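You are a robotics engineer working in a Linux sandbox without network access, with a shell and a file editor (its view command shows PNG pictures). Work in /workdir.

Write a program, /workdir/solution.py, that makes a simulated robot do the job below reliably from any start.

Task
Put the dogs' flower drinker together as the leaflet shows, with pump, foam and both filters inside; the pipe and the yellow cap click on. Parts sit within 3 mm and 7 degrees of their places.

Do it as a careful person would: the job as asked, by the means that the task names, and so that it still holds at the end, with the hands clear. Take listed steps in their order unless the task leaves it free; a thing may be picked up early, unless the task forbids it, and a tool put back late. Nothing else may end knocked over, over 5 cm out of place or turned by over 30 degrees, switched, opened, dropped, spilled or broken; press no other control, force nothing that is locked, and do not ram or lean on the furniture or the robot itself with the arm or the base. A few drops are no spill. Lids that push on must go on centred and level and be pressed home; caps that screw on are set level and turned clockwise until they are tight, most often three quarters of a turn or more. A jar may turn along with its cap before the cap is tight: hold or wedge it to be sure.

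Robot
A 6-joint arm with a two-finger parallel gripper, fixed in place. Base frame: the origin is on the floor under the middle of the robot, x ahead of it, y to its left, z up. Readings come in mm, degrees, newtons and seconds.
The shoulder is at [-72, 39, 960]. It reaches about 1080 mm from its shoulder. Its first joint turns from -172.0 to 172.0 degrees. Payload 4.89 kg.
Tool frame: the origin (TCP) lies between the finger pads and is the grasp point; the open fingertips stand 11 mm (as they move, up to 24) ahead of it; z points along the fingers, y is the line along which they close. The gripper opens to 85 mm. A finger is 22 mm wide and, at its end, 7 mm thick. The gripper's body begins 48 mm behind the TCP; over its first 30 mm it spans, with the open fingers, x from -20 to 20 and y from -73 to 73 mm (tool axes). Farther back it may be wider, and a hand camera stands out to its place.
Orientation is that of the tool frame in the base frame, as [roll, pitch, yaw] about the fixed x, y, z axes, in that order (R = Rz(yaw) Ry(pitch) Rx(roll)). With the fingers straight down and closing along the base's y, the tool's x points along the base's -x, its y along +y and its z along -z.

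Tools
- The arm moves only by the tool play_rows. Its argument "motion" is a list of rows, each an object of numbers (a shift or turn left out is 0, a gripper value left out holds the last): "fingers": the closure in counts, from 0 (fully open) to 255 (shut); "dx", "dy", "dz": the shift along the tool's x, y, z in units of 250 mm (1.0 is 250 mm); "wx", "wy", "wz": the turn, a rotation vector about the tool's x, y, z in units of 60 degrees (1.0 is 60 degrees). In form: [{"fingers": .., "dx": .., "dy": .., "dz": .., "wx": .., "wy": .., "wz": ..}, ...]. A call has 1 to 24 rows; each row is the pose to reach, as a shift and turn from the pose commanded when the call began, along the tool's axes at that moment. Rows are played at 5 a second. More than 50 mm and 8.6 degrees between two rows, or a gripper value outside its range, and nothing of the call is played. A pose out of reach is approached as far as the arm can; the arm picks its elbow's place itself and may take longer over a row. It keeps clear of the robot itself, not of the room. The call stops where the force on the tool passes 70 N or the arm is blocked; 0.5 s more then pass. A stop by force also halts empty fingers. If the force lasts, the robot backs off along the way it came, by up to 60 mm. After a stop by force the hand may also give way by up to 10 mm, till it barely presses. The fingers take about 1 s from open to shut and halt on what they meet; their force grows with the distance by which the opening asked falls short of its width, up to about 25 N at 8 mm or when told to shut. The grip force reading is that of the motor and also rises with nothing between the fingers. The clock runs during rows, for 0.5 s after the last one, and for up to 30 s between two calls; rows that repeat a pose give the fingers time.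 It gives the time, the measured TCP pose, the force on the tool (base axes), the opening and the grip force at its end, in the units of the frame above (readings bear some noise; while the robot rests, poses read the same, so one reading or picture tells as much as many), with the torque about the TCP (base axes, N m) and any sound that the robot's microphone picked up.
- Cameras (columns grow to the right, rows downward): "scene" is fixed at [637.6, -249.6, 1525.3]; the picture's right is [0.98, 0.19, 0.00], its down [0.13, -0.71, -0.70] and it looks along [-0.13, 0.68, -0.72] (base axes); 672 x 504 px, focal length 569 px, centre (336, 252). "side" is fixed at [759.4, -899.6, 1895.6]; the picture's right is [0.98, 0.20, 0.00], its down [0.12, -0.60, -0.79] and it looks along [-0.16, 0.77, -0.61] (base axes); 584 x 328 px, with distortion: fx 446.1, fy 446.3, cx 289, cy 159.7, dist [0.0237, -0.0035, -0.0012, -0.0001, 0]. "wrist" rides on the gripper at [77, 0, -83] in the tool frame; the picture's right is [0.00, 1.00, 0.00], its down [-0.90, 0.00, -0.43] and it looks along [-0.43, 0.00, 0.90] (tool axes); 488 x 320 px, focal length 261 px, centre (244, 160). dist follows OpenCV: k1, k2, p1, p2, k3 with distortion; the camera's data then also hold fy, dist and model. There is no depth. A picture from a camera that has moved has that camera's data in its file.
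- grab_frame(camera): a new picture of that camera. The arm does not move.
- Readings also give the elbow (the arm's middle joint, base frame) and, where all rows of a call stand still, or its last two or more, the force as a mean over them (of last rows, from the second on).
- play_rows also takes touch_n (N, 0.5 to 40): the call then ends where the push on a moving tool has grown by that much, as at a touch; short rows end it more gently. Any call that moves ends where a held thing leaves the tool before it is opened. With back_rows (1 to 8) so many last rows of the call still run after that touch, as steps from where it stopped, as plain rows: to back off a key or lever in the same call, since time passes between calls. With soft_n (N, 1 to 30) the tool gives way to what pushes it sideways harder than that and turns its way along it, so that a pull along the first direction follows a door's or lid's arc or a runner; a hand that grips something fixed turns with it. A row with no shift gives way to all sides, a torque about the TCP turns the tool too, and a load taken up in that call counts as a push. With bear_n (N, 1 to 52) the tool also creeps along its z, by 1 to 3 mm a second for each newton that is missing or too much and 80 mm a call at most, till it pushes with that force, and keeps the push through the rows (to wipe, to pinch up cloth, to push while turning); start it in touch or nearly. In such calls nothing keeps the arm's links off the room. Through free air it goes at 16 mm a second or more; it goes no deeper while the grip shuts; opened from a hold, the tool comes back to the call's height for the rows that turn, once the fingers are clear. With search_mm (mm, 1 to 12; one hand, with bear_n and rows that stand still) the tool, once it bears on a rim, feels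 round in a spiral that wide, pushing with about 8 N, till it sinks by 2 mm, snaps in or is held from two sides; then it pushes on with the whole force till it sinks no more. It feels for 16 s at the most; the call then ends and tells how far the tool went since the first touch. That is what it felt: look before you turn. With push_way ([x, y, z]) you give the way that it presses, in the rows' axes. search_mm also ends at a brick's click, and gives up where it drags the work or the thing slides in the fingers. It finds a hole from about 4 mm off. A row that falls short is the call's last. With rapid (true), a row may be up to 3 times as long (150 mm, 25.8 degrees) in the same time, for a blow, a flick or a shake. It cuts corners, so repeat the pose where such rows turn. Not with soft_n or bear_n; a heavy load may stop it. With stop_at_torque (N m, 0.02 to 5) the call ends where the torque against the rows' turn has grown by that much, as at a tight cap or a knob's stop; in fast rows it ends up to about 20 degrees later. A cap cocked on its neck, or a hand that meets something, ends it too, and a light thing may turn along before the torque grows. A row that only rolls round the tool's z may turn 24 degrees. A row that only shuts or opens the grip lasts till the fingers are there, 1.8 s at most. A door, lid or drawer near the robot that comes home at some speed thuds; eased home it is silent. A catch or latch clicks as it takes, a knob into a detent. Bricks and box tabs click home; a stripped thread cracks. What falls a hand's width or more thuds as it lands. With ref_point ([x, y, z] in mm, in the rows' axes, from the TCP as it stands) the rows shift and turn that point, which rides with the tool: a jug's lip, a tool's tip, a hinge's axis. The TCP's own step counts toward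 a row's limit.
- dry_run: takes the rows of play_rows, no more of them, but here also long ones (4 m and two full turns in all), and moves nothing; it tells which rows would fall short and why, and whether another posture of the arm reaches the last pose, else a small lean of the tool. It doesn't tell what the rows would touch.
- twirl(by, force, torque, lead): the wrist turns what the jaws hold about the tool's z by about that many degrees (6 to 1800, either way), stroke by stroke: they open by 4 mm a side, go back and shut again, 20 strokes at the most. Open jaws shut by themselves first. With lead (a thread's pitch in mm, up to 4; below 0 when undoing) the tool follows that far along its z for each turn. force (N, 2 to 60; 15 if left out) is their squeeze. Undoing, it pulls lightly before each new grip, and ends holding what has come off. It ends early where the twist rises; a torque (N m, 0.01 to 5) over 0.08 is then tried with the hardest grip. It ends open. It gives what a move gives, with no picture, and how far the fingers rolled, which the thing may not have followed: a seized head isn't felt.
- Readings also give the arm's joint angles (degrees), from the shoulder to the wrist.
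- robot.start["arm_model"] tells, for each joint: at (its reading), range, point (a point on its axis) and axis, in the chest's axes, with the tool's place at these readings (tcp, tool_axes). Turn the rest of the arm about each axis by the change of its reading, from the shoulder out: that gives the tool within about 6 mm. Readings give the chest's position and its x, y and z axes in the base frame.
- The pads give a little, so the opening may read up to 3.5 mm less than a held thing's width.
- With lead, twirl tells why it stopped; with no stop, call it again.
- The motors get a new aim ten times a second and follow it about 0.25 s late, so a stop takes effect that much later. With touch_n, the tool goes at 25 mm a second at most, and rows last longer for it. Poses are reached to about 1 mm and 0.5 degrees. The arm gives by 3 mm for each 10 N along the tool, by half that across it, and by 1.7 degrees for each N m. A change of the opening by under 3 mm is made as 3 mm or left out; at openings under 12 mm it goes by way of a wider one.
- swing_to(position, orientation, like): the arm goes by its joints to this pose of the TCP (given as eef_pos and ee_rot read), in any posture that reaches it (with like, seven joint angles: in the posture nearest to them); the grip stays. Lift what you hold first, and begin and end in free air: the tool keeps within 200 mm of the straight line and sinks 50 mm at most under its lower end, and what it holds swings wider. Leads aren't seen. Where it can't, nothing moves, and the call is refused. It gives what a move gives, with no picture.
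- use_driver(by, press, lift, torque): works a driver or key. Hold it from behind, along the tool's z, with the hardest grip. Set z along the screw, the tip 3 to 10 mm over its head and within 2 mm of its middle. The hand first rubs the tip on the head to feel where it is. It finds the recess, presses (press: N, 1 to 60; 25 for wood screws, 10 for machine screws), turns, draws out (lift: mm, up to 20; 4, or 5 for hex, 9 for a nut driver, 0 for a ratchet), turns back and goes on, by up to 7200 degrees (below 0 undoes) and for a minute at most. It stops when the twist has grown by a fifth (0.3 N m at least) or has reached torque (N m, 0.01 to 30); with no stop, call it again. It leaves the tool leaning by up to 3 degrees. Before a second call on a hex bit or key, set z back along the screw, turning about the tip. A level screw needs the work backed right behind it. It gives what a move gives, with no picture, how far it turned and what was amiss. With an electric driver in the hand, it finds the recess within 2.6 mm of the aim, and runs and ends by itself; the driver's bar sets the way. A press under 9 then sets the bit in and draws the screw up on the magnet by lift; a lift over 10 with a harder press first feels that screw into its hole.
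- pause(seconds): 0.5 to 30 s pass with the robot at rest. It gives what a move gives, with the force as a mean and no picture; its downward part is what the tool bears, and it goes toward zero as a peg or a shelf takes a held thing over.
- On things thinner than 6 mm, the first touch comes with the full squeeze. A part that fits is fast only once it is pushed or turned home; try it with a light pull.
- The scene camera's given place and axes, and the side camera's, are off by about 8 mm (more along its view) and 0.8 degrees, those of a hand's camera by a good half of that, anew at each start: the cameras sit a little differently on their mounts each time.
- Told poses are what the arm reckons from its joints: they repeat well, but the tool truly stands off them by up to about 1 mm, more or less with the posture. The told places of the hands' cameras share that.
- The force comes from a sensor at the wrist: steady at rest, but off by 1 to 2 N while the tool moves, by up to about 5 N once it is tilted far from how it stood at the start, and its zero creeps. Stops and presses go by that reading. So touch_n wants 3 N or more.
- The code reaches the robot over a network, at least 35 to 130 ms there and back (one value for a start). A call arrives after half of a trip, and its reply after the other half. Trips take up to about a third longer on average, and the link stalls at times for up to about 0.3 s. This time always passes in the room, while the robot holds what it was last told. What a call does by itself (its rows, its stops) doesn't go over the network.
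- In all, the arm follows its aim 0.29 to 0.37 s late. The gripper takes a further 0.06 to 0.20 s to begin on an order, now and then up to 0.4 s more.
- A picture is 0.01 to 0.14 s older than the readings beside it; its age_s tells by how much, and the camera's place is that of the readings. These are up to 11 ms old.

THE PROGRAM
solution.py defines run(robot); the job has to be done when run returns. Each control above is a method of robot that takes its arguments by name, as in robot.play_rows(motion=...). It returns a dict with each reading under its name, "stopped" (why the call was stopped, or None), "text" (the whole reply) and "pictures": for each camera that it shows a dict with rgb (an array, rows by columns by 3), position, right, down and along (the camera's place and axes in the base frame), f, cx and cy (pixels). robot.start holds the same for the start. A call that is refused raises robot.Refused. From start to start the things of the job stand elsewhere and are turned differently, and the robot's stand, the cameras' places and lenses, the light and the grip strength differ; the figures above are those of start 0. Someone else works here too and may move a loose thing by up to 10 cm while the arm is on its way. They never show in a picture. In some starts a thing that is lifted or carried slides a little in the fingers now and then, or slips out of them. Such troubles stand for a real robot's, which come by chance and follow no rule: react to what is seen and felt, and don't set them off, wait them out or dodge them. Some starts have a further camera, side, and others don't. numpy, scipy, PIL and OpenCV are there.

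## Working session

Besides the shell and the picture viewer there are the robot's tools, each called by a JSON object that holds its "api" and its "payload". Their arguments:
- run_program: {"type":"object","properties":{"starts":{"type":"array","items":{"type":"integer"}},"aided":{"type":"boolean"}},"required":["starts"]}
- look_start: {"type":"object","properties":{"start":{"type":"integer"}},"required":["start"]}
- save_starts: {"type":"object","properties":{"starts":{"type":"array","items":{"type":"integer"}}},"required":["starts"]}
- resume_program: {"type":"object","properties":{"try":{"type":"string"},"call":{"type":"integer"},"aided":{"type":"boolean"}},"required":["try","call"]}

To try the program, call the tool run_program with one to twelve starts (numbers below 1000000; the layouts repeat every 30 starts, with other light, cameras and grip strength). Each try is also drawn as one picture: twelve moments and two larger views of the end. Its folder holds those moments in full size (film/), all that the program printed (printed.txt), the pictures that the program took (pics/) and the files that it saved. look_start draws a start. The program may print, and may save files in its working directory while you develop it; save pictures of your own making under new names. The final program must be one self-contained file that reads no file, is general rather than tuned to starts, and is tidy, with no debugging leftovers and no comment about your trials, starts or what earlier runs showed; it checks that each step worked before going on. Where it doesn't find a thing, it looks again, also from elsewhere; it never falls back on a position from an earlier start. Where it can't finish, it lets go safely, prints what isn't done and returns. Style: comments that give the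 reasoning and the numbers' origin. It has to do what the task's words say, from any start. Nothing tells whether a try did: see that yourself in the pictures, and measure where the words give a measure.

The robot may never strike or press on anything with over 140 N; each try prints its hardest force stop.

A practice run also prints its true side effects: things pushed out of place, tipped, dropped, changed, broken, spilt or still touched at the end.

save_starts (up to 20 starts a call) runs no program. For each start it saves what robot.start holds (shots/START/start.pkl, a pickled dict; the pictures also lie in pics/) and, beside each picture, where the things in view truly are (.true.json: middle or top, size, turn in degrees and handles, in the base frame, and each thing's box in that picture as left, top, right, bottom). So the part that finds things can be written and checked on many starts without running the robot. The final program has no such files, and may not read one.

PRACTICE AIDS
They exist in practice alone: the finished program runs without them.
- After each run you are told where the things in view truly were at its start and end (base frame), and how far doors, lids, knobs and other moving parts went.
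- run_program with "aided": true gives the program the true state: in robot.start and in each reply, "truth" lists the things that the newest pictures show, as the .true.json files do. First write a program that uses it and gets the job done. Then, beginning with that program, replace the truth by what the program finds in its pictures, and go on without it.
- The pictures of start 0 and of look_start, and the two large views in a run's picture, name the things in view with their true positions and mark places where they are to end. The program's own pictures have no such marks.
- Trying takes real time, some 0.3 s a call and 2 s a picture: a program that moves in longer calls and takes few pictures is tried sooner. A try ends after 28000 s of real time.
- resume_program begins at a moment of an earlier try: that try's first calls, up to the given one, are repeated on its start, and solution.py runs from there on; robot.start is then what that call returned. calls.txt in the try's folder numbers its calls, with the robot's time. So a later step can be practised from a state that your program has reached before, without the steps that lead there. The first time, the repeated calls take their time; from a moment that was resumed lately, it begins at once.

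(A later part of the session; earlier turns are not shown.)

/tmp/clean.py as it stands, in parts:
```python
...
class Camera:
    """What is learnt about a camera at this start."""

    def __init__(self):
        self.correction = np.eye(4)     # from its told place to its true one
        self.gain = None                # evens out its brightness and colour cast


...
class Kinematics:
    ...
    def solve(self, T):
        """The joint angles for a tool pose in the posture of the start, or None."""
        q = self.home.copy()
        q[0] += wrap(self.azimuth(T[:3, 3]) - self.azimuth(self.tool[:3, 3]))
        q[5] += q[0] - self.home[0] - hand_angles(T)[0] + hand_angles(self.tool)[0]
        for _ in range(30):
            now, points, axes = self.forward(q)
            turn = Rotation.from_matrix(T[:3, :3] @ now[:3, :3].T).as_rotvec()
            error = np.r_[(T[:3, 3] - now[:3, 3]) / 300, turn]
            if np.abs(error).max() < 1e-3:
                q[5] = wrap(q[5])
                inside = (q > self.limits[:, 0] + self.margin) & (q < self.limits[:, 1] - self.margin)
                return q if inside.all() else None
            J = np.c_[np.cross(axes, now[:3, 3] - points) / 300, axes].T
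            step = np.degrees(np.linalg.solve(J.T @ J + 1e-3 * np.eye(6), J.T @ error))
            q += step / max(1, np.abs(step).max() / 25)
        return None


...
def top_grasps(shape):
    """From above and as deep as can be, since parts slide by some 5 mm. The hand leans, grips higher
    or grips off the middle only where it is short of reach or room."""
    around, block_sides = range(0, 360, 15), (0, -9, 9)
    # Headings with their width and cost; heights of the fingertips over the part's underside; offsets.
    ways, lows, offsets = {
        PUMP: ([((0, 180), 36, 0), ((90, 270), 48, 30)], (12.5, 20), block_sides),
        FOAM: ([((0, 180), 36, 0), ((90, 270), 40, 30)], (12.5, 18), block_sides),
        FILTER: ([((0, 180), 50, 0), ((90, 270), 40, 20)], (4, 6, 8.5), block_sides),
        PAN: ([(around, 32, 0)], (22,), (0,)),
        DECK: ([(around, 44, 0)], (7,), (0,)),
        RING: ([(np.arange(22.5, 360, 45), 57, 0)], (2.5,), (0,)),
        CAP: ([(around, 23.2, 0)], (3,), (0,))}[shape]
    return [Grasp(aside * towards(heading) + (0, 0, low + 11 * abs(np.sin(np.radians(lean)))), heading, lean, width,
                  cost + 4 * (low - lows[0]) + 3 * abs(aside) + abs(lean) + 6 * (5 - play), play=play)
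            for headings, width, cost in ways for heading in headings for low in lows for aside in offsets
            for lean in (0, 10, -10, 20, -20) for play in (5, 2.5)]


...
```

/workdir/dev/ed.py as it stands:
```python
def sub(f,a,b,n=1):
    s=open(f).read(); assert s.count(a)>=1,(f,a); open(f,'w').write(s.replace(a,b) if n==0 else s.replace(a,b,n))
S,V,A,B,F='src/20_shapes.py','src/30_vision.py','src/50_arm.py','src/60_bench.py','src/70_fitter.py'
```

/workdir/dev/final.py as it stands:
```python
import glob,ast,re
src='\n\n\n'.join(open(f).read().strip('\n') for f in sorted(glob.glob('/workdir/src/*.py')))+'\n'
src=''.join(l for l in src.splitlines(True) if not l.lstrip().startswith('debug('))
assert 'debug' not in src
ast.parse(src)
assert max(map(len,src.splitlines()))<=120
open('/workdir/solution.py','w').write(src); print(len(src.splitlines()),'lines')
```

{"api": "run_program", "payload": {"starts": [107,108,109,110,111,112,113,84,85,86,87,88], "aided": true}}

```text
start 107: the program ran to its end; ended at 497 s after 238 calls; force stops 0; side effects: none; picture: runs/043_start107/film.png
truly, at the start (base frame, mm): drinker basin middle [673.0, 375.0, 771.0], turned -8.0 degrees; drinker pump middle [413.0, 596.0, 764.0], turned 36.0 degrees; filter foam middle [430.0, 486.0, 759.0], turned 13.0 degrees; filter pan middle [524.0, 629.0, 760.0], turned -47.0 degrees; charcoal filter middle [742.0, 175.0, 751.0], turned -41.0 degrees; charcoal filter middle [821.0, 155.0, 751.0], turned 32.0 degrees; drinking deck middle [928.0, 244.0, 755.0], turned -41.0 degrees; daisy ring middle [906.0, 104.0, 751.0], turned -41.0 degrees; riser pipe middle [596.0, 530.0, 752.0], turned 119.0 degrees; spout cap middle [858.0, 49.0, 752.0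], turned -41.0 degrees
truly, at the end (base frame, mm): drinker basin middle [671.0, 372.0, 771.0], turned -8.0 degrees; drinker pump middle [663.0, 373.0, 768.0], turned -8.0 degrees; filter foam middle [614.0, 381.0, 763.0], turned -8.0 degrees; filter pan middle [670.0, 372.0, 810.0], turned -8.0 degrees; charcoal filter middle [719.0, 366.0, 806.0], turned -7.0 degrees; charcoal filter middle [621.0, 380.0, 806.0], turned -8.0 degrees; drinking deck middle [670.0, 372.0, 825.0], turned -8.0 degrees; daisy ring middle [670.0, 372.0, 843.0], turned -53.0 degrees; riser pipe middle [671.0, 372.0, 818.0], turned -165.0 degrees; spout cap middle [671.0, 372.0, 859.0], turned -9.0 degrees; drinker leaflet middle [904.0, 588.0, 873.0], turned -42.0 degrees; drinker parts tray middle [879.0, 188.0, 746.0], turned -41.0 degrees; drinker parts tray middle [480.0, 588.0, 748.0], turned -47.0 degrees
[169] Trying again: a move was stopped in row 1: the held thing left the tool; the commanded pose is now the measured one.
[238] The drinker is put together.
[238] cpu 65 calls 238

start 108: the program ran to its end; ended at 462 s after 231 calls; force stops 0; side effects: none; picture: runs/043_start108/film.png
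truly, at the start (base frame, mm): drinker basin middle [729.0, 406.0, 771.0], turned 65.0 degrees; drinker pump middle [328.0, 550.0, 764.0], turned 129.0 degrees; filter foam middle [426.0, 506.0, 759.0], turned -41.0 degrees; filter pan middle [512.0, 629.0, 760.0], turned -41.0 degrees; charcoal filter middle [758.0, 182.0, 751.0], turned -43.0 degrees; charcoal filter middle [840.0, 190.0, 751.0], turned 40.0 degrees; drinking deck middle [947.0, 245.0, 755.0], turned -43.0 degrees; daisy ring middle [920.0, 106.0, 751.0], turned -43.0 degrees; riser pipe middle [421.0, 586.0, 753.0], turned -31.0 degrees; spout cap middle [778.0, 242.0, 752.0], turned -65.0 degrees; drinker parts tray middle [473.0, 584.0, 748.0], turned -41.0 degrees
truly, at the end (base frame, mm): drinker basin middle [729.0, 406.0, 771.0], turned 65.0 degrees; drinker pump middle [726.0, 400.0, 768.0], turned 65.0 degrees; filter foam middle [705.0, 354.0, 763.0], turned 65.0 degrees; filter pan middle [729.0, 407.0, 810.0], turned -115.0 degrees; charcoal filter middle [750.0, 452.0, 806.0], turned 65.0 degrees; charcoal filter middle [708.0, 361.0, 806.0], turned 65.0 degrees; drinking deck middle [729.0, 407.0, 825.0], turned -116.0 degrees; daisy ring middle [729.0, 407.0, 843.0], turned -25.0 degrees; riser pipe middle [729.0, 407.0, 818.0], turned -166.0 degrees; spout cap middle [729.0, 407.0, 859.0], turned 11.0 degrees; drinker leaflet middle [832.0, 655.0, 873.0], turned -46.0 degrees; drinker parts tray middle [896.0, 190.0, 746.0], turned -43.0 degrees; drinker parts tray middle [473.0, 584.0, 748.0], turned -41.0 degrees
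[24] Trying again: the fingers met something at the foam.
[231] The drinker is put together.
[231] cpu 47 calls 231

start 109: the program ran to its end; ended at 422 s after 233 calls; force stops 0; side effects: none; picture: runs/043_start109/film.png
truly, at the start (base frame, mm): drinker basin middle [530.0, 384.0, 771.0], turned -24.0 degrees; drinker pump middle [171.0, 531.0, 764.0], turned -44.0 degrees; filter foam middle [253.0, 444.0, 759.0], turned -134.0 degrees; filter pan middle [331.0, 584.0, 760.0], turned -44.0 degrees; charcoal filter middle [563.0, 162.0, 751.0], turned -53.0 degrees; charcoal filter middle [622.0, 109.0, 751.0], turned -107.0 degrees; drinking deck middle [760.0, 193.0, 755.0], turned -53.0 degrees; daisy ring middle [710.0, 60.0, 751.0], turned -53.0 degrees; riser pipe middle [355.0, 429.0, 753.0], turned -137.0 degrees; spout cap middle [652.0, 16.0, 752.0], turned -53.0 degrees; drinker parts tray middle [700.0, 147.0, 746.0], turned -53.0 degrees; drinker leaflet middle [754.0, 554.0, 873.0], turned -40.0 degrees
truly, at the end (base frame, mm): drinker basin middle [582.0, 444.0, 771.0], turned -25.0 degrees; drinker pump middle [575.0, 447.0, 768.0], turned -25.0 degrees; filter foam middle [530.0, 469.0, 763.0], turned 155.0 degrees; filter pan middle [582.0, 444.0, 810.0], turned -25.0 degrees; charcoal filter middle [537.0, 466.0, 806.0], turned -25.0 degrees; charcoal filter middle [627.0, 424.0, 806.0], turned 155.0 degrees; drinking deck middle [582.0, 444.0, 825.0], turned -25.0 degrees; daisy ring middle [582.0, 444.0, 843.0], turned -25.0 degrees; riser pipe middle [582.0, 444.0, 818.0], turned -157.0 degrees; spout cap middle [582.0, 444.0, 859.0], turned -24.0 degrees; drinker leaflet middle [754.0, 554.0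, 873.0], turned -40.0 degrees; drinker parts tray middle [289.0, 541.0, 748.0], turned -44.0 degrees; drinker parts tray middle [700.0, 147.0, 746.0], turned -53.0 degrees
[9] Looking again: the basin is not where it was.
[233] The drinker is put together.
[233] cpu 54 calls 233

start 110: the program ran to its end; ended at 410 s after 214 calls; force stops 0; side effects: none; picture: runs/043_start110/film.png
truly, at the start (base frame, mm): drinker basin middle [642.0, 358.0, 771.0], turned -175.0 degrees; drinker pump middle [281.0, 489.0, 764.0], turned -43.0 degrees; filter foam middle [349.0, 426.0, 759.0], turned -43.0 degrees; filter pan middle [417.0, 537.0, 760.0], turned 146.0 degrees; charcoal filter middle [774.0, 125.0, 751.0], turned -141.0 degrees; charcoal filter middle [693.0, 114.0, 751.0], turned -60.0 degrees; drinking deck middle [896.0, 158.0, 755.0], turned -53.0 degrees; daisy ring middle [844.0, 26.0, 751.0], turned -53.0 degrees; riser pipe middle [377.0, 381.0, 753.0], turned 13.0 degrees; spout cap middle [734.0, 73.0, 752.0], turned -132.0 degrees; drinker parts tray middle [399.0, 502.0, 748.0], turned -43.0 degrees; drinker parts tray middle [835.0, 113.0, 746.0], turned -53.0 degrees
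truly, at the end (base frame, mm): drinker basin middle [642.0, 358.0, 771.0], turned -175.0 degrees; drinker pump middle [650.0, 359.0, 768.0], turned -174.0 degrees; filter foam middle [699.0, 363.0, 763.0], turned -174.0 degrees; filter pan middle [642.0, 358.0, 810.0], turned -174.0 degrees; charcoal filter middle [692.0, 363.0, 806.0], turned -175.0 degrees; charcoal filter middle [592.0, 353.0, 806.0], turned 6.0 degrees; drinking deck middle [643.0, 358.0, 825.0], turned 6.0 degrees; daisy ring middle [643.0, 358.0, 843.0], turned -40.0 degrees; riser pipe middle [642.0, 358.0, 818.0], turned -124.0 degrees; spout cap middle [642.0, 358.0, 859.0], turned -104.0 degrees; drinker leaflet middle [830.0, 540.0, 873.0], turned -48.0 degrees; drinker parts tray middle [399.0, 502.0, 748.0], turned -43.0 degrees; drinker parts tray middle [835.0, 113.0, 746.0], turned -53.0 degrees
[214] The drinker is put together.
[214] cpu 47 calls 214

start 111: the program ran to its end; ended at 456 s after 228 calls; force stops 0; side effects: none; picture: runs/043_start111/film.png
truly, at the start (base frame, mm): drinker basin middle [695.0, 401.0, 771.0], turned 71.0 degrees; drinker pump middle [361.0, 446.0, 764.0], turned -135.0 degrees; filter foam middle [315.0, 525.0, 759.0], turned -76.0 degrees; filter pan middle [443.0, 624.0, 760.0], turned -48.0 degrees; charcoal filter middle [829.0, 143.0, 751.0], turned -141.0 degrees; charcoal filter middle [755.0, 124.0, 751.0], turned 3.0 degrees; drinking deck middle [946.0, 144.0, 755.0], turned -63.0 degrees; daisy ring middle [791.0, 18.0, 751.0], turned 33.0 degrees; riser pipe middle [438.0, 476.0, 753.0], turned -171.0 degrees; spout cap middle [858.0, 84.0, 752.0], turned 27.0 degrees; drinker parts tray middle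 [399.0, 584.0, 748.0], turned -48.0 degrees; teal t-shirt middle [239.0, 799.0, 786.0], its own corners (two of the hem, then the upper outer ends) [[278.0, 699.0, 742.0], [269.0, 735.0, 741.0], [335.0, 759.0, 770.0], [325.0, 749.0, 744.0]], the middle of its top edge [212.0, 856.0, 819.0], 13% lying open
truly, at the end (base frame, mm): drinker basin middle [695.0, 401.0, 771.0], turned 71.0 degrees; drinker pump middle [692.0, 393.0, 768.0], turned 71.0 degrees; filter foam middle [676.0, 347.0, 763.0], turned -108.0 degrees; filter pan middle [695.0, 402.0, 810.0], turned -109.0 degrees; charcoal filter middle [712.0, 448.0, 806.0], turned -109.0 degrees; charcoal filter middle [679.0, 354.0, 806.0], turned 71.0 degrees; drinking deck middle [695.0, 402.0, 825.0], turned -109.0 degrees; daisy ring middle [695.0, 402.0, 843.0], turned 71.0 degrees; riser pipe middle [695.0, 401.0, 818.0], turned -164.0 degrees; spout cap middle [695.0, 401.0, 859.0], turned 47.0 degrees; drinker leaflet middle [854.0, 582.0, 873.0], turned -48.0 degrees; drinker parts tray middle [879.0, 110.0, 746.0], turned -63.0 degrees; drinker parts tray middle [399.0, 584.0, 748.0], turned -48.0 degrees
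[89] Trying again: a move was stopped in row 3: the held thing left the tool; the commanded pose is now the measured one.
[104] Trying again: the fingers got no good hold of the pan.
[228] The drinker is put together.
[228] cpu 62 calls 228

start 112: the program ran to its end; ended at 403 s after 230 calls; force stops 0; side effects: none; picture: runs/043_start112/film.png
truly, at the start (base frame, mm): drinker basin middle [710.0, 500.0, 771.0], turned 140.0 degrees; drinker pump middle [356.0, 642.0, 764.0], turned 166.0 degrees; filter foam middle [429.0, 551.0, 759.0], turned -166.0 degrees; filter pan middle [527.0, 697.0, 760.0], turned -45.0 degrees; charcoal filter middle [786.0, 256.0, 751.0], turned -58.0 degrees; charcoal filter middle [845.0, 290.0, 751.0], turned 56.0 degrees; drinking deck middle [985.0, 267.0, 755.0], turned -58.0 degrees; daisy ring middle [866.0, 212.0, 751.0], turned 34.0 degrees; riser pipe middle [645.0, 636.0, 753.0], turned 40.0 degrees; spout cap middle [867.0, 139.0, 752.0], turned 4.0 degrees
truly, at the end (base frame, mm): drinker basin middle [776.0, 477.0, 771.0], turned 141.0 degrees; drinker pump middle [783.0, 473.0, 768.0], turned 141.0 degrees; filter foam middle [821.0, 441.0, 763.0], turned 141.0 degrees; filter pan middle [776.0, 478.0, 810.0], turned -39.0 degrees; charcoal filter middle [738.0, 509.0, 806.0], turned -38.0 degrees; charcoal filter middle [815.0, 447.0, 806.0], turned -39.0 degrees; drinking deck middle [776.0, 479.0, 825.0], turned -39.0 degrees; daisy ring middle [776.0, 478.0, 843.0], turned 50.0 degrees; riser pipe middle [776.0, 478.0, 818.0], turned -171.0 degrees; spout cap middle [776.0, 478.0, 859.0], turned 34.0 degrees; drinker leaflet middle [828.0, 725.0, 873.0], turned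 -48.0 degrees; drinker parts tray middle [921.0, 228.0, 746.0], turned -58.0 degrees; drinker parts tray middle [484.0, 654.0, 748.0], turned -45.0 degrees
[5] Looking again: the basin is not where it was.
[230] The drinker is put together.
[230] cpu 52 calls 230

start 113: the program ran to its end; ended at 551 s after 242 calls; force stops 0; side effects: none; picture: runs/043_start113/film.png
truly, at the start (base frame, mm): drinker basin middle [682.0, 312.0, 771.0], turned 105.0 degrees; drinker pump middle [387.0, 523.0, 764.0], turned 149.0 degrees; filter foam middle [457.0, 455.0, 759.0], turned 21.0 degrees; filter pan middle [527.0, 555.0, 760.0], turned -45.0 degrees; charcoal filter middle [735.0, 115.0, 751.0], turned 28.0 degrees; charcoal filter middle [815.0, 43.0, 751.0], turned 19.0 degrees; drinking deck middle [963.0, 127.0, 755.0], turned -62.0 degrees; daisy ring middle [891.0, 4.0, 751.0], turned -62.0 degrees; riser pipe middle [384.0, 428.0, 753.0], turned -55.0 degrees; spout cap middle [787.0, 125.0, 752.0], turned 171.0 degrees; teal t-shirt middle [274.0, 764.0, 786.0], its own corners (two of the hem, then the upper outer ends) [[313.0, 664.0, 742.0], [304.0, 700.0, 741.0], [370.0, 724.0, 770.0], [360.0, 714.0, 744.0]], the middle of its top edge [248.0, 821.0, 819.0], 13% lying open; drinker parts tray middle [484.0, 513.0, 748.0], turned -45.0 degrees
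truly, at the end (base frame, mm): drinker basin middle [681.0, 311.0, 771.0], turned 105.0 degrees; drinker pump middle [684.0, 303.0, 768.0], turned 105.0 degrees; filter foam middle [697.0, 256.0, 763.0], turned 106.0 degrees; filter pan middle [681.0, 311.0, 810.0], turned -75.0 degrees; charcoal filter middle [668.0, 359.0, 806.0], turned 106.0 degrees; charcoal filter middle [694.0, 262.0, 806.0], turned 105.0 degrees; drinking deck middle [681.0, 311.0, 825.0], turned -77.0 degrees; daisy ring middle [681.0, 311.0, 843.0], turned -29.0 degrees; riser pipe middle [682.0, 311.0, 818.0], turned -169.0 degrees; spout cap middle [682.0, 311.0, 859.0], turned -163.0 degrees; drinker leaflet middle [905.0, 529.0, 873.0], turned -48.0 degrees; drinker parts tray middle [484.0, 513.0, 748.0], turned -45.0 degrees; drinker parts tray middle [896.0, 92.0, 746.0], turned -62.0 degrees
[175] Trying again: the deck did not go home.
[242] The drinker is put together.
[242] cpu 56 calls 242

start 84: the program ran to its end; ended at 457 s after 238 calls; force stops 0; side effects: none; picture: runs/043_start84/film.png
truly, at the start (base frame, mm): drinker basin middle [734.0, 502.0, 771.0], turned -108.0 degrees; drinker pump middle [345.0, 625.0, 764.0], turned 13.0 degrees; filter foam middle [460.0, 562.0, 759.0], turned -43.0 degrees; filter pan middle [515.0, 693.0, 760.0], turned -41.0 degrees; charcoal filter middle [777.0, 261.0, 751.0], turned 37.0 degrees; charcoal filter middle [878.0, 253.0, 751.0], turned 40.0 degrees; drinking deck middle [982.0, 291.0, 755.0], turned -50.0 degrees; daisy ring middle [816.0, 191.0, 751.0], turned -173.0 degrees; riser pipe middle [504.0, 493.0, 753.0], turned -121.0 degrees; spout cap middle [863.0, 122.0, 752.0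], turned 64.0 degrees
truly, at the end (base frame, mm): drinker basin middle [734.0, 502.0, 771.0], turned -108.0 degrees; drinker pump middle [737.0, 509.0, 768.0], turned -108.0 degrees; filter foam middle [752.0, 556.0, 763.0], turned -108.0 degrees; filter pan middle [734.0, 502.0, 810.0], turned -108.0 degrees; charcoal filter middle [718.0, 454.0, 806.0], turned 71.0 degrees; charcoal filter middle [749.0, 549.0, 806.0], turned 72.0 degrees; drinking deck middle [735.0, 502.0, 825.0], turned -108.0 degrees; daisy ring middle [734.0, 502.0, 843.0], turned -153.0 degrees; riser pipe middle [734.0, 501.0, 818.0], turned -107.0 degrees; spout cap middle [734.0, 501.0, 859.0], turned 92.0 degrees; drinker leaflet middle [924.0, 657.0, 873.0], turned -45.0 degrees; drinker parts tray middle [476.0, 648.0, 748.0], turned -41.0 degrees; drinker parts tray middle [925.0, 243.0, 746.0], turned -50.0 degrees
[148] Trying again: the fingers got no good hold of the filter.
[238] The drinker is put together.
[238] cpu 55 calls 238

start 85: the program ran to its end; ended at 388 s after 208 calls; force stops 0; side effects: none; picture: runs/043_start85/film.png
truly, at the start (base frame, mm): drinker basin middle [649.0, 509.0, 771.0], turned -41.0 degrees; drinker pump middle [404.0, 549.0, 764.0], turned -75.0 degrees; filter foam middle [334.0, 628.0, 759.0], turned 77.0 degrees; filter pan middle [421.0, 780.0, 760.0], turned 41.0 degrees; charcoal filter middle [847.0, 202.0, 751.0], turned -23.0 degrees; charcoal filter middle [740.0, 210.0, 751.0], turned -122.0 degrees; drinking deck middle [897.0, 330.0, 755.0], turned -50.0 degrees; daisy ring middle [794.0, 266.0, 751.0], turned 33.0 degrees; riser pipe middle [450.0, 583.0, 756.0], turned 132.0 degrees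; spout cap middle [784.0, 396.0, 752.0], turned -21.0 degrees
truly, at the end (base frame, mm): drinker basin middle [647.0, 508.0, 771.0], turned -40.0 degrees; drinker pump middle [641.0, 514.0, 768.0], turned -40.0 degrees; filter foam middle [604.0, 545.0, 763.0], turned -41.0 degrees; filter pan middle [647.0, 509.0, 810.0], turned -40.0 degrees; charcoal filter middle [609.0, 541.0, 806.0], turned -40.0 degrees; charcoal filter middle [685.0, 477.0, 806.0], turned 140.0 degrees; drinking deck middle [647.0, 510.0, 825.0], turned -41.0 degrees; daisy ring middle [647.0, 509.0, 843.0], turned 49.0 degrees; riser pipe middle [647.0, 509.0, 818.0], turned -145.0 degrees; spout cap middle [647.0, 509.0, 859.0], turned 9.0 degrees; drinker leaflet middle [834.0, 753.0, 873.0], turned -50.0 degrees; drinker parts tray middle [430.0, 703.0, 748.0], turned -47.0 degrees; drinker parts tray middle [840.0, 281.0, 746.0], turned -50.0 degrees
[208] The drinker is put together.
[208] cpu 67 calls 208

start 86: the program ran to its end; ended at 397 s after 209 calls; force stops 0; side effects: none; picture: runs/043_start86/film.png
truly, at the start (base frame, mm): drinker basin middle [729.0, 443.0, 771.0], turned 2.0 degrees; drinker pump middle [383.0, 586.0, 764.0], turned 33.0 degrees; filter foam middle [475.0, 509.0, 759.0], turned -119.0 degrees; filter pan middle [524.0, 673.0, 760.0], turned 145.0 degrees; charcoal filter middle [779.0, 222.0, 751.0], turned 12.0 degrees; charcoal filter middle [716.0, 170.0, 751.0], turned 69.0 degrees; drinking deck middle [927.0, 237.0, 755.0], turned -46.0 degrees; daisy ring middle [894.0, 100.0, 751.0], turned -46.0 degrees; riser pipe middle [509.0, 475.0, 753.0], turned -144.0 degrees; spout cap middle [837.0, 181.0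, 752.0], turned 172.0 degrees; drinker parts tray middle [485.0, 605.0, 748.0], turned -50.0 degrees
truly, at the end (base frame, mm): drinker basin middle [729.0, 443.0, 771.0], turned 2.0 degrees; drinker pump middle [721.0, 443.0, 768.0], turned 3.0 degrees; filter foam middle [672.0, 441.0, 763.0], turned -178.0 degrees; filter pan middle [729.0, 443.0, 810.0], turned -178.0 degrees; charcoal filter middle [679.0, 441.0, 806.0], turned 3.0 degrees; charcoal filter middle [779.0, 446.0, 806.0], turned 2.0 degrees; drinking deck middle [729.0, 443.0, 825.0], turned 3.0 degrees; daisy ring middle [730.0, 443.0, 843.0], turned -43.0 degrees; riser pipe middle [729.0, 443.0, 818.0], turned 130.0 degrees; spout cap middle [729.0, 443.0, 859.0], turned -165.0 degrees; drinker leaflet middle [855.0, 669.0, 873.0], turned -51.0 degrees; drinker parts tray middle [873.0, 185.0, 746.0], turned -46.0 degrees; drinker parts tray middle [485.0, 605.0, 748.0], turned -50.0 degrees
[209] The drinker is put together.
[209] cpu 56 calls 209

start 87: the program ran to its end; ended at 444 s after 215 calls; force stops 0; side effects: none; picture: runs/043_start87/film.png
truly, at the start (base frame, mm): drinker basin middle [559.0, 257.0, 771.0], turned -115.0 degrees; drinker pump middle [265.0, 469.0, 764.0], turned 54.0 degrees; filter foam middle [338.0, 429.0, 759.0], turned -129.0 degrees; filter pan middle [388.0, 539.0, 760.0], turned -40.0 degrees; charcoal filter middle [683.0, 129.0, 751.0], turned 19.0 degrees; charcoal filter middle [687.0, 41.0, 751.0], turned -49.0 degrees; drinking deck middle [833.0, 140.0, 755.0], turned -49.0 degrees; daisy ring middle [793.0, 4.0, 751.0], turned -49.0 degrees; riser pipe middle [388.0, 374.0, 753.0], turned 51.0 degrees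; spout cap middle [748.0, 73.0, 752.0], turned 126.0 degrees; drinker parts tray middle [349.0, 493.0, 748.0], turned -40.0 degrees; drinker leaflet middle [798.0, 504.0, 873.0], turned -54.0 degrees
truly, at the end (base frame, mm): drinker basin middle [559.0, 257.0, 771.0], turned -115.0 degrees; drinker pump middle [563.0, 264.0, 768.0], turned -114.0 degrees; filter foam middle [583.0, 310.0, 763.0], turned -115.0 degrees; filter pan middle [560.0, 258.0, 810.0], turned -115.0 degrees; charcoal filter middle [539.0, 212.0, 806.0], turned 65.0 degrees; charcoal filter middle [580.0, 303.0, 806.0], turned 65.0 degrees; drinking deck middle [561.0, 258.0, 825.0], turned -115.0 degrees; daisy ring middle [560.0, 257.0, 843.0], turned -25.0 degrees; riser pipe middle [560.0, 257.0, 818.0], turned -169.0 degrees; spout cap middle [560.0, 258.0, 859.0], turned 142.0 degrees; drinker parts tray middle [777.0, 90.0, 746.0], turned -49.0 degrees; drinker leaflet middle [798.0, 504.0, 873.0], turned -54.0 degrees; drinker parts tray middle [349.0, 493.0, 748.0], turned -40.0 degrees
[215] The drinker is put together.
[215] cpu 64 calls 215

start 88: the program ran to its end; ended at 389 s after 202 calls; force stops 0; side effects: none; picture: runs/043_start88/film.png
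truly, at the start (base frame, mm): drinker basin middle [746.0, 381.0, 771.0], turned 38.0 degrees; drinker pump middle [364.0, 565.0, 764.0], turned 31.0 degrees; filter foam middle [450.0, 530.0, 759.0], turned -54.0 degrees; filter pan middle [513.0, 626.0, 760.0], turned -45.0 degrees; charcoal filter middle [749.0, 186.0, 751.0], turned -46.0 degrees; charcoal filter middle [816.0, 158.0, 751.0], turned 115.0 degrees; drinking deck middle [941.0, 240.0, 755.0], turned -46.0 degrees; daisy ring middle [907.0, 102.0, 751.0], turned -46.0 degrees; riser pipe middle [624.0, 508.0, 749.0], turned -135.0 degrees; spout cap middle [805.0, 281.0, 752.0], turned 42.0 degrees; drinker parts tray middle [470.0, 583.0, 748.0], turned -45.0 degrees; teal t-shirt middle [274.0, 835.0, 786.0], its own corners (two of the hem, then the upper outer ends) [[313.0, 734.0, 742.0], [304.0, 770.0, 741.0], [370.0, 794.0, 770.0], [360.0, 785.0, 744.0]], the middle of its top edge [248.0, 891.0, 819.0], 13% lying open
truly, at the end (base frame, mm): drinker basin middle [746.0, 381.0, 771.0], turned 38.0 degrees; drinker pump middle [740.0, 376.0, 768.0], turned 40.0 degrees; filter foam middle [701.0, 345.0, 763.0], turned -142.0 degrees; filter pan middle [746.0, 381.0, 810.0], turned -142.0 degrees; charcoal filter middle [707.0, 351.0, 806.0], turned 39.0 degrees; charcoal filter middle [785.0, 412.0, 806.0], turned -142.0 degrees; drinking deck middle [746.0, 381.0, 825.0], turned 38.0 degrees; daisy ring middle [747.0, 381.0, 843.0], turned -51.0 degrees; riser pipe middle [746.0, 381.0, 818.0], turned -141.0 degrees; spout cap middle [746.0, 381.0, 859.0], turned 62.0 degrees; drinker leaflet middle [946.0, 566.0, 873.0], turned -46.0 degrees; drinker parts tray middle [887.0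, 187.0, 746.0], turned -46.0 degrees; drinker parts tray middle [470.0, 583.0, 748.0], turned -45.0 degrees
[202] The drinker is put together.
[202] cpu 53 calls 202
```

```bash
cd /workdir; python3 dev/judge.py 043; echo; sed -n '/grip deck/,/seated deck/p' runs/043_start113/debug.txt | cut -c1-170; echo; sed -n '/grip pan/,/seated pan/p' runs/043_start111/debug.txt | cut -c1-170; echo;  grep -n -B8 -A14 "held thing left the tool; the commanded pose is now" runs/043_start107/debug.txt | cut -c1-170
```

```text
043_start107 8 foam 1.0/0/0 pump 0.1/0/0 pipe 0.0/0/0 pan 1.0/0/0 filter 1.1/0/0 deck 1.0/0/0 ring 1.0/0/0 cap 0.0/0/0
043_start108 8 foam 0.5/0/0 pump 1.3/0/0 pipe 1.0/0/0 pan 1.0/0/0 filter 0.5/0/0 deck 1.0/1/0 ring 1.0/0/0 cap 1.0/0/0
043_start109 8 foam 0.7/0/0 pump 0.5/0/0 pipe 0.0/0/0 pan 0.0/0/0 filter 1.3/0/0 deck 0.0/0/0 ring 0.0/0/0 cap 0.0/0/0
043_start110 8 foam 0.5/1/0 pump 0.3/1/0 pipe 0.0/0/0 pan 0.0/1/0 filter 0.6/1/0 deck 1.0/1/0 ring 1.0/0/0 cap 0.0/0/0
043_start111 8 foam 0.6/1/0 pump 0.6/0/0 pipe 0.0/0/0 pan 1.0/0/0 filter 0.6/0/0 deck 1.0/0/0 ring 1.0/0/0 cap 0.0/0/0
043_start112 8 foam 0.3/0/0 pump 1.3/0/0 pipe 1.0/0/0 pan 1.0/0/0 filter 1.6/0/0 deck 2.0/0/0 ring 1.0/1/0 cap 1.0/0/0
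043_start113 8 foam 1.3/1/0 pump 1.0/0/0 pipe 1.0/0/0 pan 0.0/0/0 filter 0.5/0/0 deck 0.0/2/0 ring 0.0/1/0 cap 1.0/0/0
043_start84 8 foam 0.9/0/0 pump 0.8/0/0 pipe 1.0/0/0 pan 0.0/0/0 filter 0.9/0/0 deck 1.0/0/0 ring 0.0/0/0 cap 1.0/0/0
043_start85 8 foam 1.2/1/0 pump 0.9/0/0 pipe 1.0/0/0 pan 1.0/0/0 filter 1.3/0/0 deck 2.0/1/0 ring 1.0/1/0 cap 1.0/0/0
043_start86 8 foam 0.7/0/0 pump 0.3/1/0 pipe 0.0/0/0 pan 0.0/0/0 filter 1.3/0/0 deck 0.0/1/0 ring 1.0/0/0 cap 0.0/0/0
043_start87 8 foam 0.8/0/0 pump 0.7/1/0 pipe 1.0/0/0 pan 1.4/0/0 filter 0.5/0/0 deck 2.2/0/0 ring 1.0/0/0 cap 1.4/0/0
043_start88 8 foam 0.7/0/0 pump 0.3/2/0 pipe 0.0/0/0 pan 0.0/0/0 filter 0.6/0/0 deck 0.0/0/0 ring 1.0/1/0 cap 0.0/0/0

[141] grip deck 42.4 [12.9 10.   0. ] [-0.2 -0.4  0.3] 10
[145] held slid deck m0.79 s0.86 c1.41 v0.69 at [682.4 310.4 889.8] err [-0.6 -0.6  0.8] tilt 0/0 [-0.  -1.4 -1.3  0.1 -0.1  0.1] firm 0.86
[145] follow pan m0.23 s0.96 c1.43 v0.18 at [681.9 311.8 810.6] err [-0.1 -0.2  0.6] tilt 0/0 [ 0.6  0.6  0.1  0.   0.  -0.1]
[147] down deck [ -4.    0.4 -18.9   0.    0.1   0. ] 0.3  True
[150] down deck [ -4.   -1.3 -18.9  -0.1   0.1   0.2] 0.6  True
[153] down deck [ -5.4  -0.5 -18.7   0.1  -0.2   0.4] 0.6  True
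[157] held slid deck m0.81 s0.88 c1.43 v0.70 at [682.9 311.7 889.3] err [-0.1 -0.3  0.3] tilt 0/0 [ 0.3 -0.2  0.3 -0.1 -0.   0. ] firm 0.88
[157] follow pan m0.18 s0.77 c1.43 v0.17 at [682.1 312.  810.8] err [0.1 0.  0.8] tilt 0/0 [0.7 0.3 0.3 0.  0.  0.4]
[159] down deck [ -3.8  -0.  -18.4  -0.1  -0.1  -0. ] 0.6  True
[162] down deck [ -4.   -0.1 -18.5  -0.    0.    0.2] 0.7  True
[165] down deck [ -3.2  -0.2 -18.6   0.2   0.    0.7] 0.6  True
[173] refind pan m0.93 s0.93 c1.24 v1.00 at [681.2 311.9 810.5] err [ 0.2 -0.1  0.5] tilt 0/0
[173] follow pan m0.96 s0.96 c1.30 v0.94 at [681.1 311.7 811.5] err [ 0.1 -0.3  1.5] tilt 0/0 [ 0.8  1.4  1.  -0.   0.  -0. ]
[175] follow pan m0.97 s0.97 c1.24 v0.84 at [681.4 311.8 810.8] err [ 0.4 -0.2  0.8] tilt 0/0 [-0.  -0.3  0.3  0.  -0.   0. ]
[175] !! Trying again: the deck did not go home.
[177] close deck m0.97 s0.97 c1.43 v1.00 at [962.5 127.2 755.9] err [-0.5  0.2  0.9] tilt 0/0
[179] settle deck m0.96 s0.96 c1.43 v0.97 at [962.5 127.2 755. ] err [-0.5  0.2  0. ] tilt 0/0 free 0.96 [-0.1 -0.   0.7 -0.2  0.3  0. ] True
[182] grip deck 44.0 [-1.7 10.   0. ] [-0.3 -0.   0.1] 10
[186] held slid deck m0.72 s0.88 c1.43 v0.62 at [681.7 311.1 890.8] err [-0.3 -0.9  0.8] tilt 0/0 [-0.2 -1.3 -0.8 -0.1 -0.   0. ] firm 0.88
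[186] follow pan m0.13 s0.71 c1.43 v0.14 at [681.  311.3 810.5] err [ 0.  -0.7  0.5] tilt 0/0 [-0.3  0.5  0.  -0.   0.  -0.4]
[188] down deck [ -3.6   0.1 -18.4  -0.2  -0.    0.1] 0.5  True
[190] down deck [ -0.1  -0.6 -12.    0.8  -0.6   1.3] -1.6  True
[193] down deck [ 2.5 -1.   1.8  0.3 -0.4  3. ] 0.3  True
[198] seated deck m0.89 s0.89 c1.33 v0.89 at [679.3 311.2 824.7] err [-0.7 -0.8 -0.3] tilt 0/1 [ 0.   2.  -0.3 -0.8  0.2 -2.7]

[88] grip pan 30.8 [57.3  0.   0. ] [-0.5 -0.8  0.4] 0
[89] >> stopped in row 3: the held thing left the tool; the commande | None
[89] !! Trying again: a move was stopped in row 3: the held thing left the tool; the commanded pose is now the measured one.
[94] search pan m1.00 s1.00 c1.41 v1.00 at [441.7 623.1 761.4] err [-0.3 -0.9  1.4] tilt 0/0
[96] examine above pan m1.00 s1.00 c1.12 v0.99 at [442.2 623.5 761.1] err [ 0.2 -0.5  1.1] tilt 0/0
[98] examine pan m0.97 s0.97 c1.22 v1.00 at [442.4 623.5 760.8] err [ 0.4 -0.5  0.8] tilt 0/0
[98] follow basin m0.00 s0.00 c0.00 v0.00 at [694.1 400.2 770.7] err [-0.9 -0.8 -0.3] tilt 0/0 [ 0.  0.  0.  0.  0. -0.]
[100] settle pan m0.99 s0.99 c1.23 v1.00 at [441.9 623.  760.2] err [-0.1 -1.   0.2] tilt 0/0 free 0.91 [-0.   0.   0.3  0.1  0.1  0. ] True
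[103] grip pan 22.4 [57.3  0.  -0. ] [-0.5 -0.3  0.3] 0
[104] !! Trying again: the fingers got no good hold of the pan.
[107] close pan
[109] examine above pan m0.99 s0.99 c1.10 v0.99 at [350.8 597.5 761. ] err [-0.2 -0.5  1. ] tilt 0/0
[111] examine pan m0.94 s0.94 c1.22 v1.00 at [351.  597.5 760.8] err [-0.  -0.5  0.8] tilt 0/0
[113] settle pan m0.99 s0.99 c1.17 v1.00 at [350.7 597.2 760.2] err [-0.3 -0.8  0.2] tilt 0/0 free 0.89 [-0.   0.   0.4  0.1  0.1  0. ] True
[116] grip pan 31.9 [74.4  0.  -0. ] [-0.8 -0.3  0.5] 0
[120] held slid pan m0.79 s0.90 c1.04 v0.66 at [694.4 400.2 895.2] err [-0.6 -0.8  0.2] tilt 0/0 [ 0.1  0.4 -1.   0.1 -0.1 -0. ] firm 0.90
[120] follow basin m0.08 s0.78 c1.52 v0.08 at [692.8 398.5 770.7] err [-2.2 -2.5 -0.3] tilt 0/0 [-2.   0.7 -0.1 -0.   0.   0.6]
[122] down pan [ 0.7 -0.1 -1.   0.1 -0.1 -0.1] -1.3  True
[127] seated pan m0.94 s0.94 c1.25 v0.90 at [694.  399.8 810.4] err [-1.  -1.2  0.4] tilt 0/0 [-0.3 -0.1  0.1 -0.2 -0.1  0.1]

75-[153] down filter [-0.4 -0.1  0.8 -0.1 -0.1 -0.1] 1.7  True
76-[160] follow pan m0.88 s0.93 c0.95 v0.88 at [669.2 372.1 809.9] err [-0.8 -0.9 -0.1] tilt 0/0 [ 0.2 -0.2 -0.2  0.1  0.2  0. ]
77-[160] rival filter m0.92 s0.92 c1.38 v1.00 at [718.9 364.6 811.3] err [-1.1 -1.4  5.3] tilt 0/6 [ 0.8 -0.7  4.8  0.4 -6.3  0.3]
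78-[160] seated filter m1.00 s1.00 c1.43 v1.00 at [719.1 365.3 806.3] err [-0.9 -0.7  0.3] tilt 0/0 [ 0.2  0.  -0.2  0.1 -0.3 -0.1]
79-[162] close deck m1.00 s1.00 c1.40 v1.00 at [927.4 243.4 754.4] err [-0.6 -0.6 -0.6] tilt 0/0
80-[164] settle deck m0.99 s0.99 c1.34 v0.96 at [926.8 243.3 754.6] err [-1.2 -0.7 -0.4] tilt 0/0 free 0.96 [ 0.   0.   0.   0.2 -0.   0. ] True
81-[167] grip deck 43.9 [18.5 10.   0. ] [-0.2 -0.2 -0.4] 10
82-[169] >> stopped in row 1: the held thing left the tool; the commande | None
83:[169] !! Trying again: a move was stopped in row 1: the held thing left the tool; the commanded pose is now the measured one.
84-[174] search deck m0.99 s0.99 c1.43 v1.00 at [928.6 240.5 753.6] err [-0.4 -0.5 -1.4] tilt 0/1
85-[176] examine above deck m0.99 s0.99 c1.39 v1.00 at [928.  240.8 754.3] err [-1.  -0.2 -0.7] tilt 0/0
86-[178] examine deck m0.99 s0.99 c1.41 v1.00 at [928.  240.7 754.2] err [-1.  -0.3 -0.8] tilt 0/0
87-[178] follow pan m0.00 s0.00 c0.00 v0.00 at [669.2 372.2 810.1] err [-0.8 -0.8  0.1] tilt 0/0 [ 0.  0.  0.  0.  0. -0.]
88-[180] settle deck m0.97 s0.97 c1.34 v0.96 at [927.6 240.6 754.6] err [-1.4 -0.4 -0.4] tilt 0/0 free 0.96 [-0.   0.  -0.4  0.2  0.1 -0. ] True
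89-[183] grip deck 43.9 [18.4 10.   0. ] [-0.1  0.1 -0.4] 10
90-[187] held slid deck m0.72 s0.83 c1.43 v0.66 at [669.5 372.  885.1] err [-0.5 -1.  -0.9] tilt 0/1 [ 0.6  0.1  3.9 -0.8 -0.5 -4.1] firm 0.40
91-[187] follow pan m0.18 s1.00 c1.43 v0.13 at [668.6 371.6 810.1] err [-1.4 -1.4  0.1] tilt 0/0 [-0.5 -0.7 -0.   0.   0.  -0.1]
92-[189] down deck [ -2.8   0.3 -17.6   0.   -0.3   0.1] 1.3  True
93-[191] down deck [ 1.  -0.4  0.9 -0.2 -0.6  0.6] 2.9  True
94-[196] seated deck m0.98 s0.98 c1.32 v0.93 at [668.7 371.2 824.3] err [-1.3 -0.8 -0.7] tilt 0/0 [-0.3 -1.  -0.3  0.3 -0.2 -0.3]
95-[198] close daisy m0.99 s0.99 c1.10 v1.00 at [905.  103.7 750.3] err [-1.  -0.3 -0.7] tilt 0/0
96-[200] settle daisy m0.99 s0.99 c1.10 v1.00 at [905.  103.6 750.6] err [-1.  -0.4 -0.4] tilt 0/0 free 0.99 [-0.   0.   0.   0.   0.4 -0. ] True
97-[203] grip daisy 57.6 [25.9 -0.   0. ] [0.  0.1 0.1] 0.0
```

```bash
cd /workdir; python3 - <<'E'
import sys; sys.path[:0]=['dev']
from ed import *
sub(V,'"""What is learnt about a camera at this start."""','"""What the program finds out about a camera as it goes."""')
sub(A,"in the posture of the start, or None.","in the posture that the arm began in, or None.")
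sub(F,"since parts slide by some 5 mm. The hand leans, grips higher\n    or grips","since a part may slide by some 5 mm. The hand leans, grips\n    higher or grips")
E
rm -rf dev/src_043; cp -r src dev/src_043; python3 dev/final.py; cp solution.py /tmp/clean.py; python3 /tmp/unused.py; python3 -c "import solution"; python3 -m pyflakes solution.py 2>&1 | head; grep -n -i "trial\|earlier\|start\b\|starts\|open(\|pickle\|truth\|debug" solution.py | cut -c1-150; grep -n "print(" solution.py; md5sum solution.py
```

```text
1764 lines
unused def run
python3.13: No module named pyflakes
134:    for i, (start, end) in enumerate(zip(CORNERS, np.roll(CORNERS, -1, 0))):
135:        inset = (end - start) / 2 * corner
136:        rows.append(stroke([*start * (a, b) + inset + (x, 0), z], [*end * (a, b) - inset + (x, 0), z],
139:            centre = start * (a - corner, b - corner) + (x, 0)
682:    """The arm as robot.start describes it, to tell beforehand which poses it reaches."""
684:    def __init__(self, start):
685:        model = start["arm_model"]
687:        chest = pose(start["chest position"])
688:        chest[:3, :3] = np.transpose(start["chest axes"])
749:        self.robot, self.kinematics = robot, Kinematics(robot.start)
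751:        self.note(robot.start)
838:        start, step = self.aim, 22 if len(load) else 32
839:        low = min(start[2, 3], goal[2, 3])
841:        inward = [shifted(T, -self.kinematics.outward(T[:3, 3], 600)) for T in (start, goal)]
842:        for corners in ([start, goal], [start, *inward, goal]):
843:            way = [start] + [T for A, B in itertools.pairwise(corners) for T in self.line(A, B, step)]
845:            least = [start[2, 3]] + [low] * (len(way) - 2) + [goal[2, 3] + 6]
851:                if heights[0] > start[2, 3] + 1:
852:                    self.move(self.line(start, way[0], step / 2))
909:        self.cameras = {name: Camera() for name in robot.start["pictures"]}
1240:    def settle(self, part, earlier, last):
1243:        free = fit(shape, part.T, [*earlier, last], LEANING, things, (4, 3, 2, 1.5))
1518:        # The part is close to the camera, so a small slide takes its edges far: start from many.
1032:                print(f"Looking again: {failure}.")
1719:                print(f"Trying again: {failure}.")
1761:        print("The drinker is put together.")
1764:        print(f"Giving up: {failure}. Not fitted: {', '.join(p.shape.name for p in parts if not p.fitted)}.")
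046b39082f19a91afdf416f055afca1a  solution.py
```

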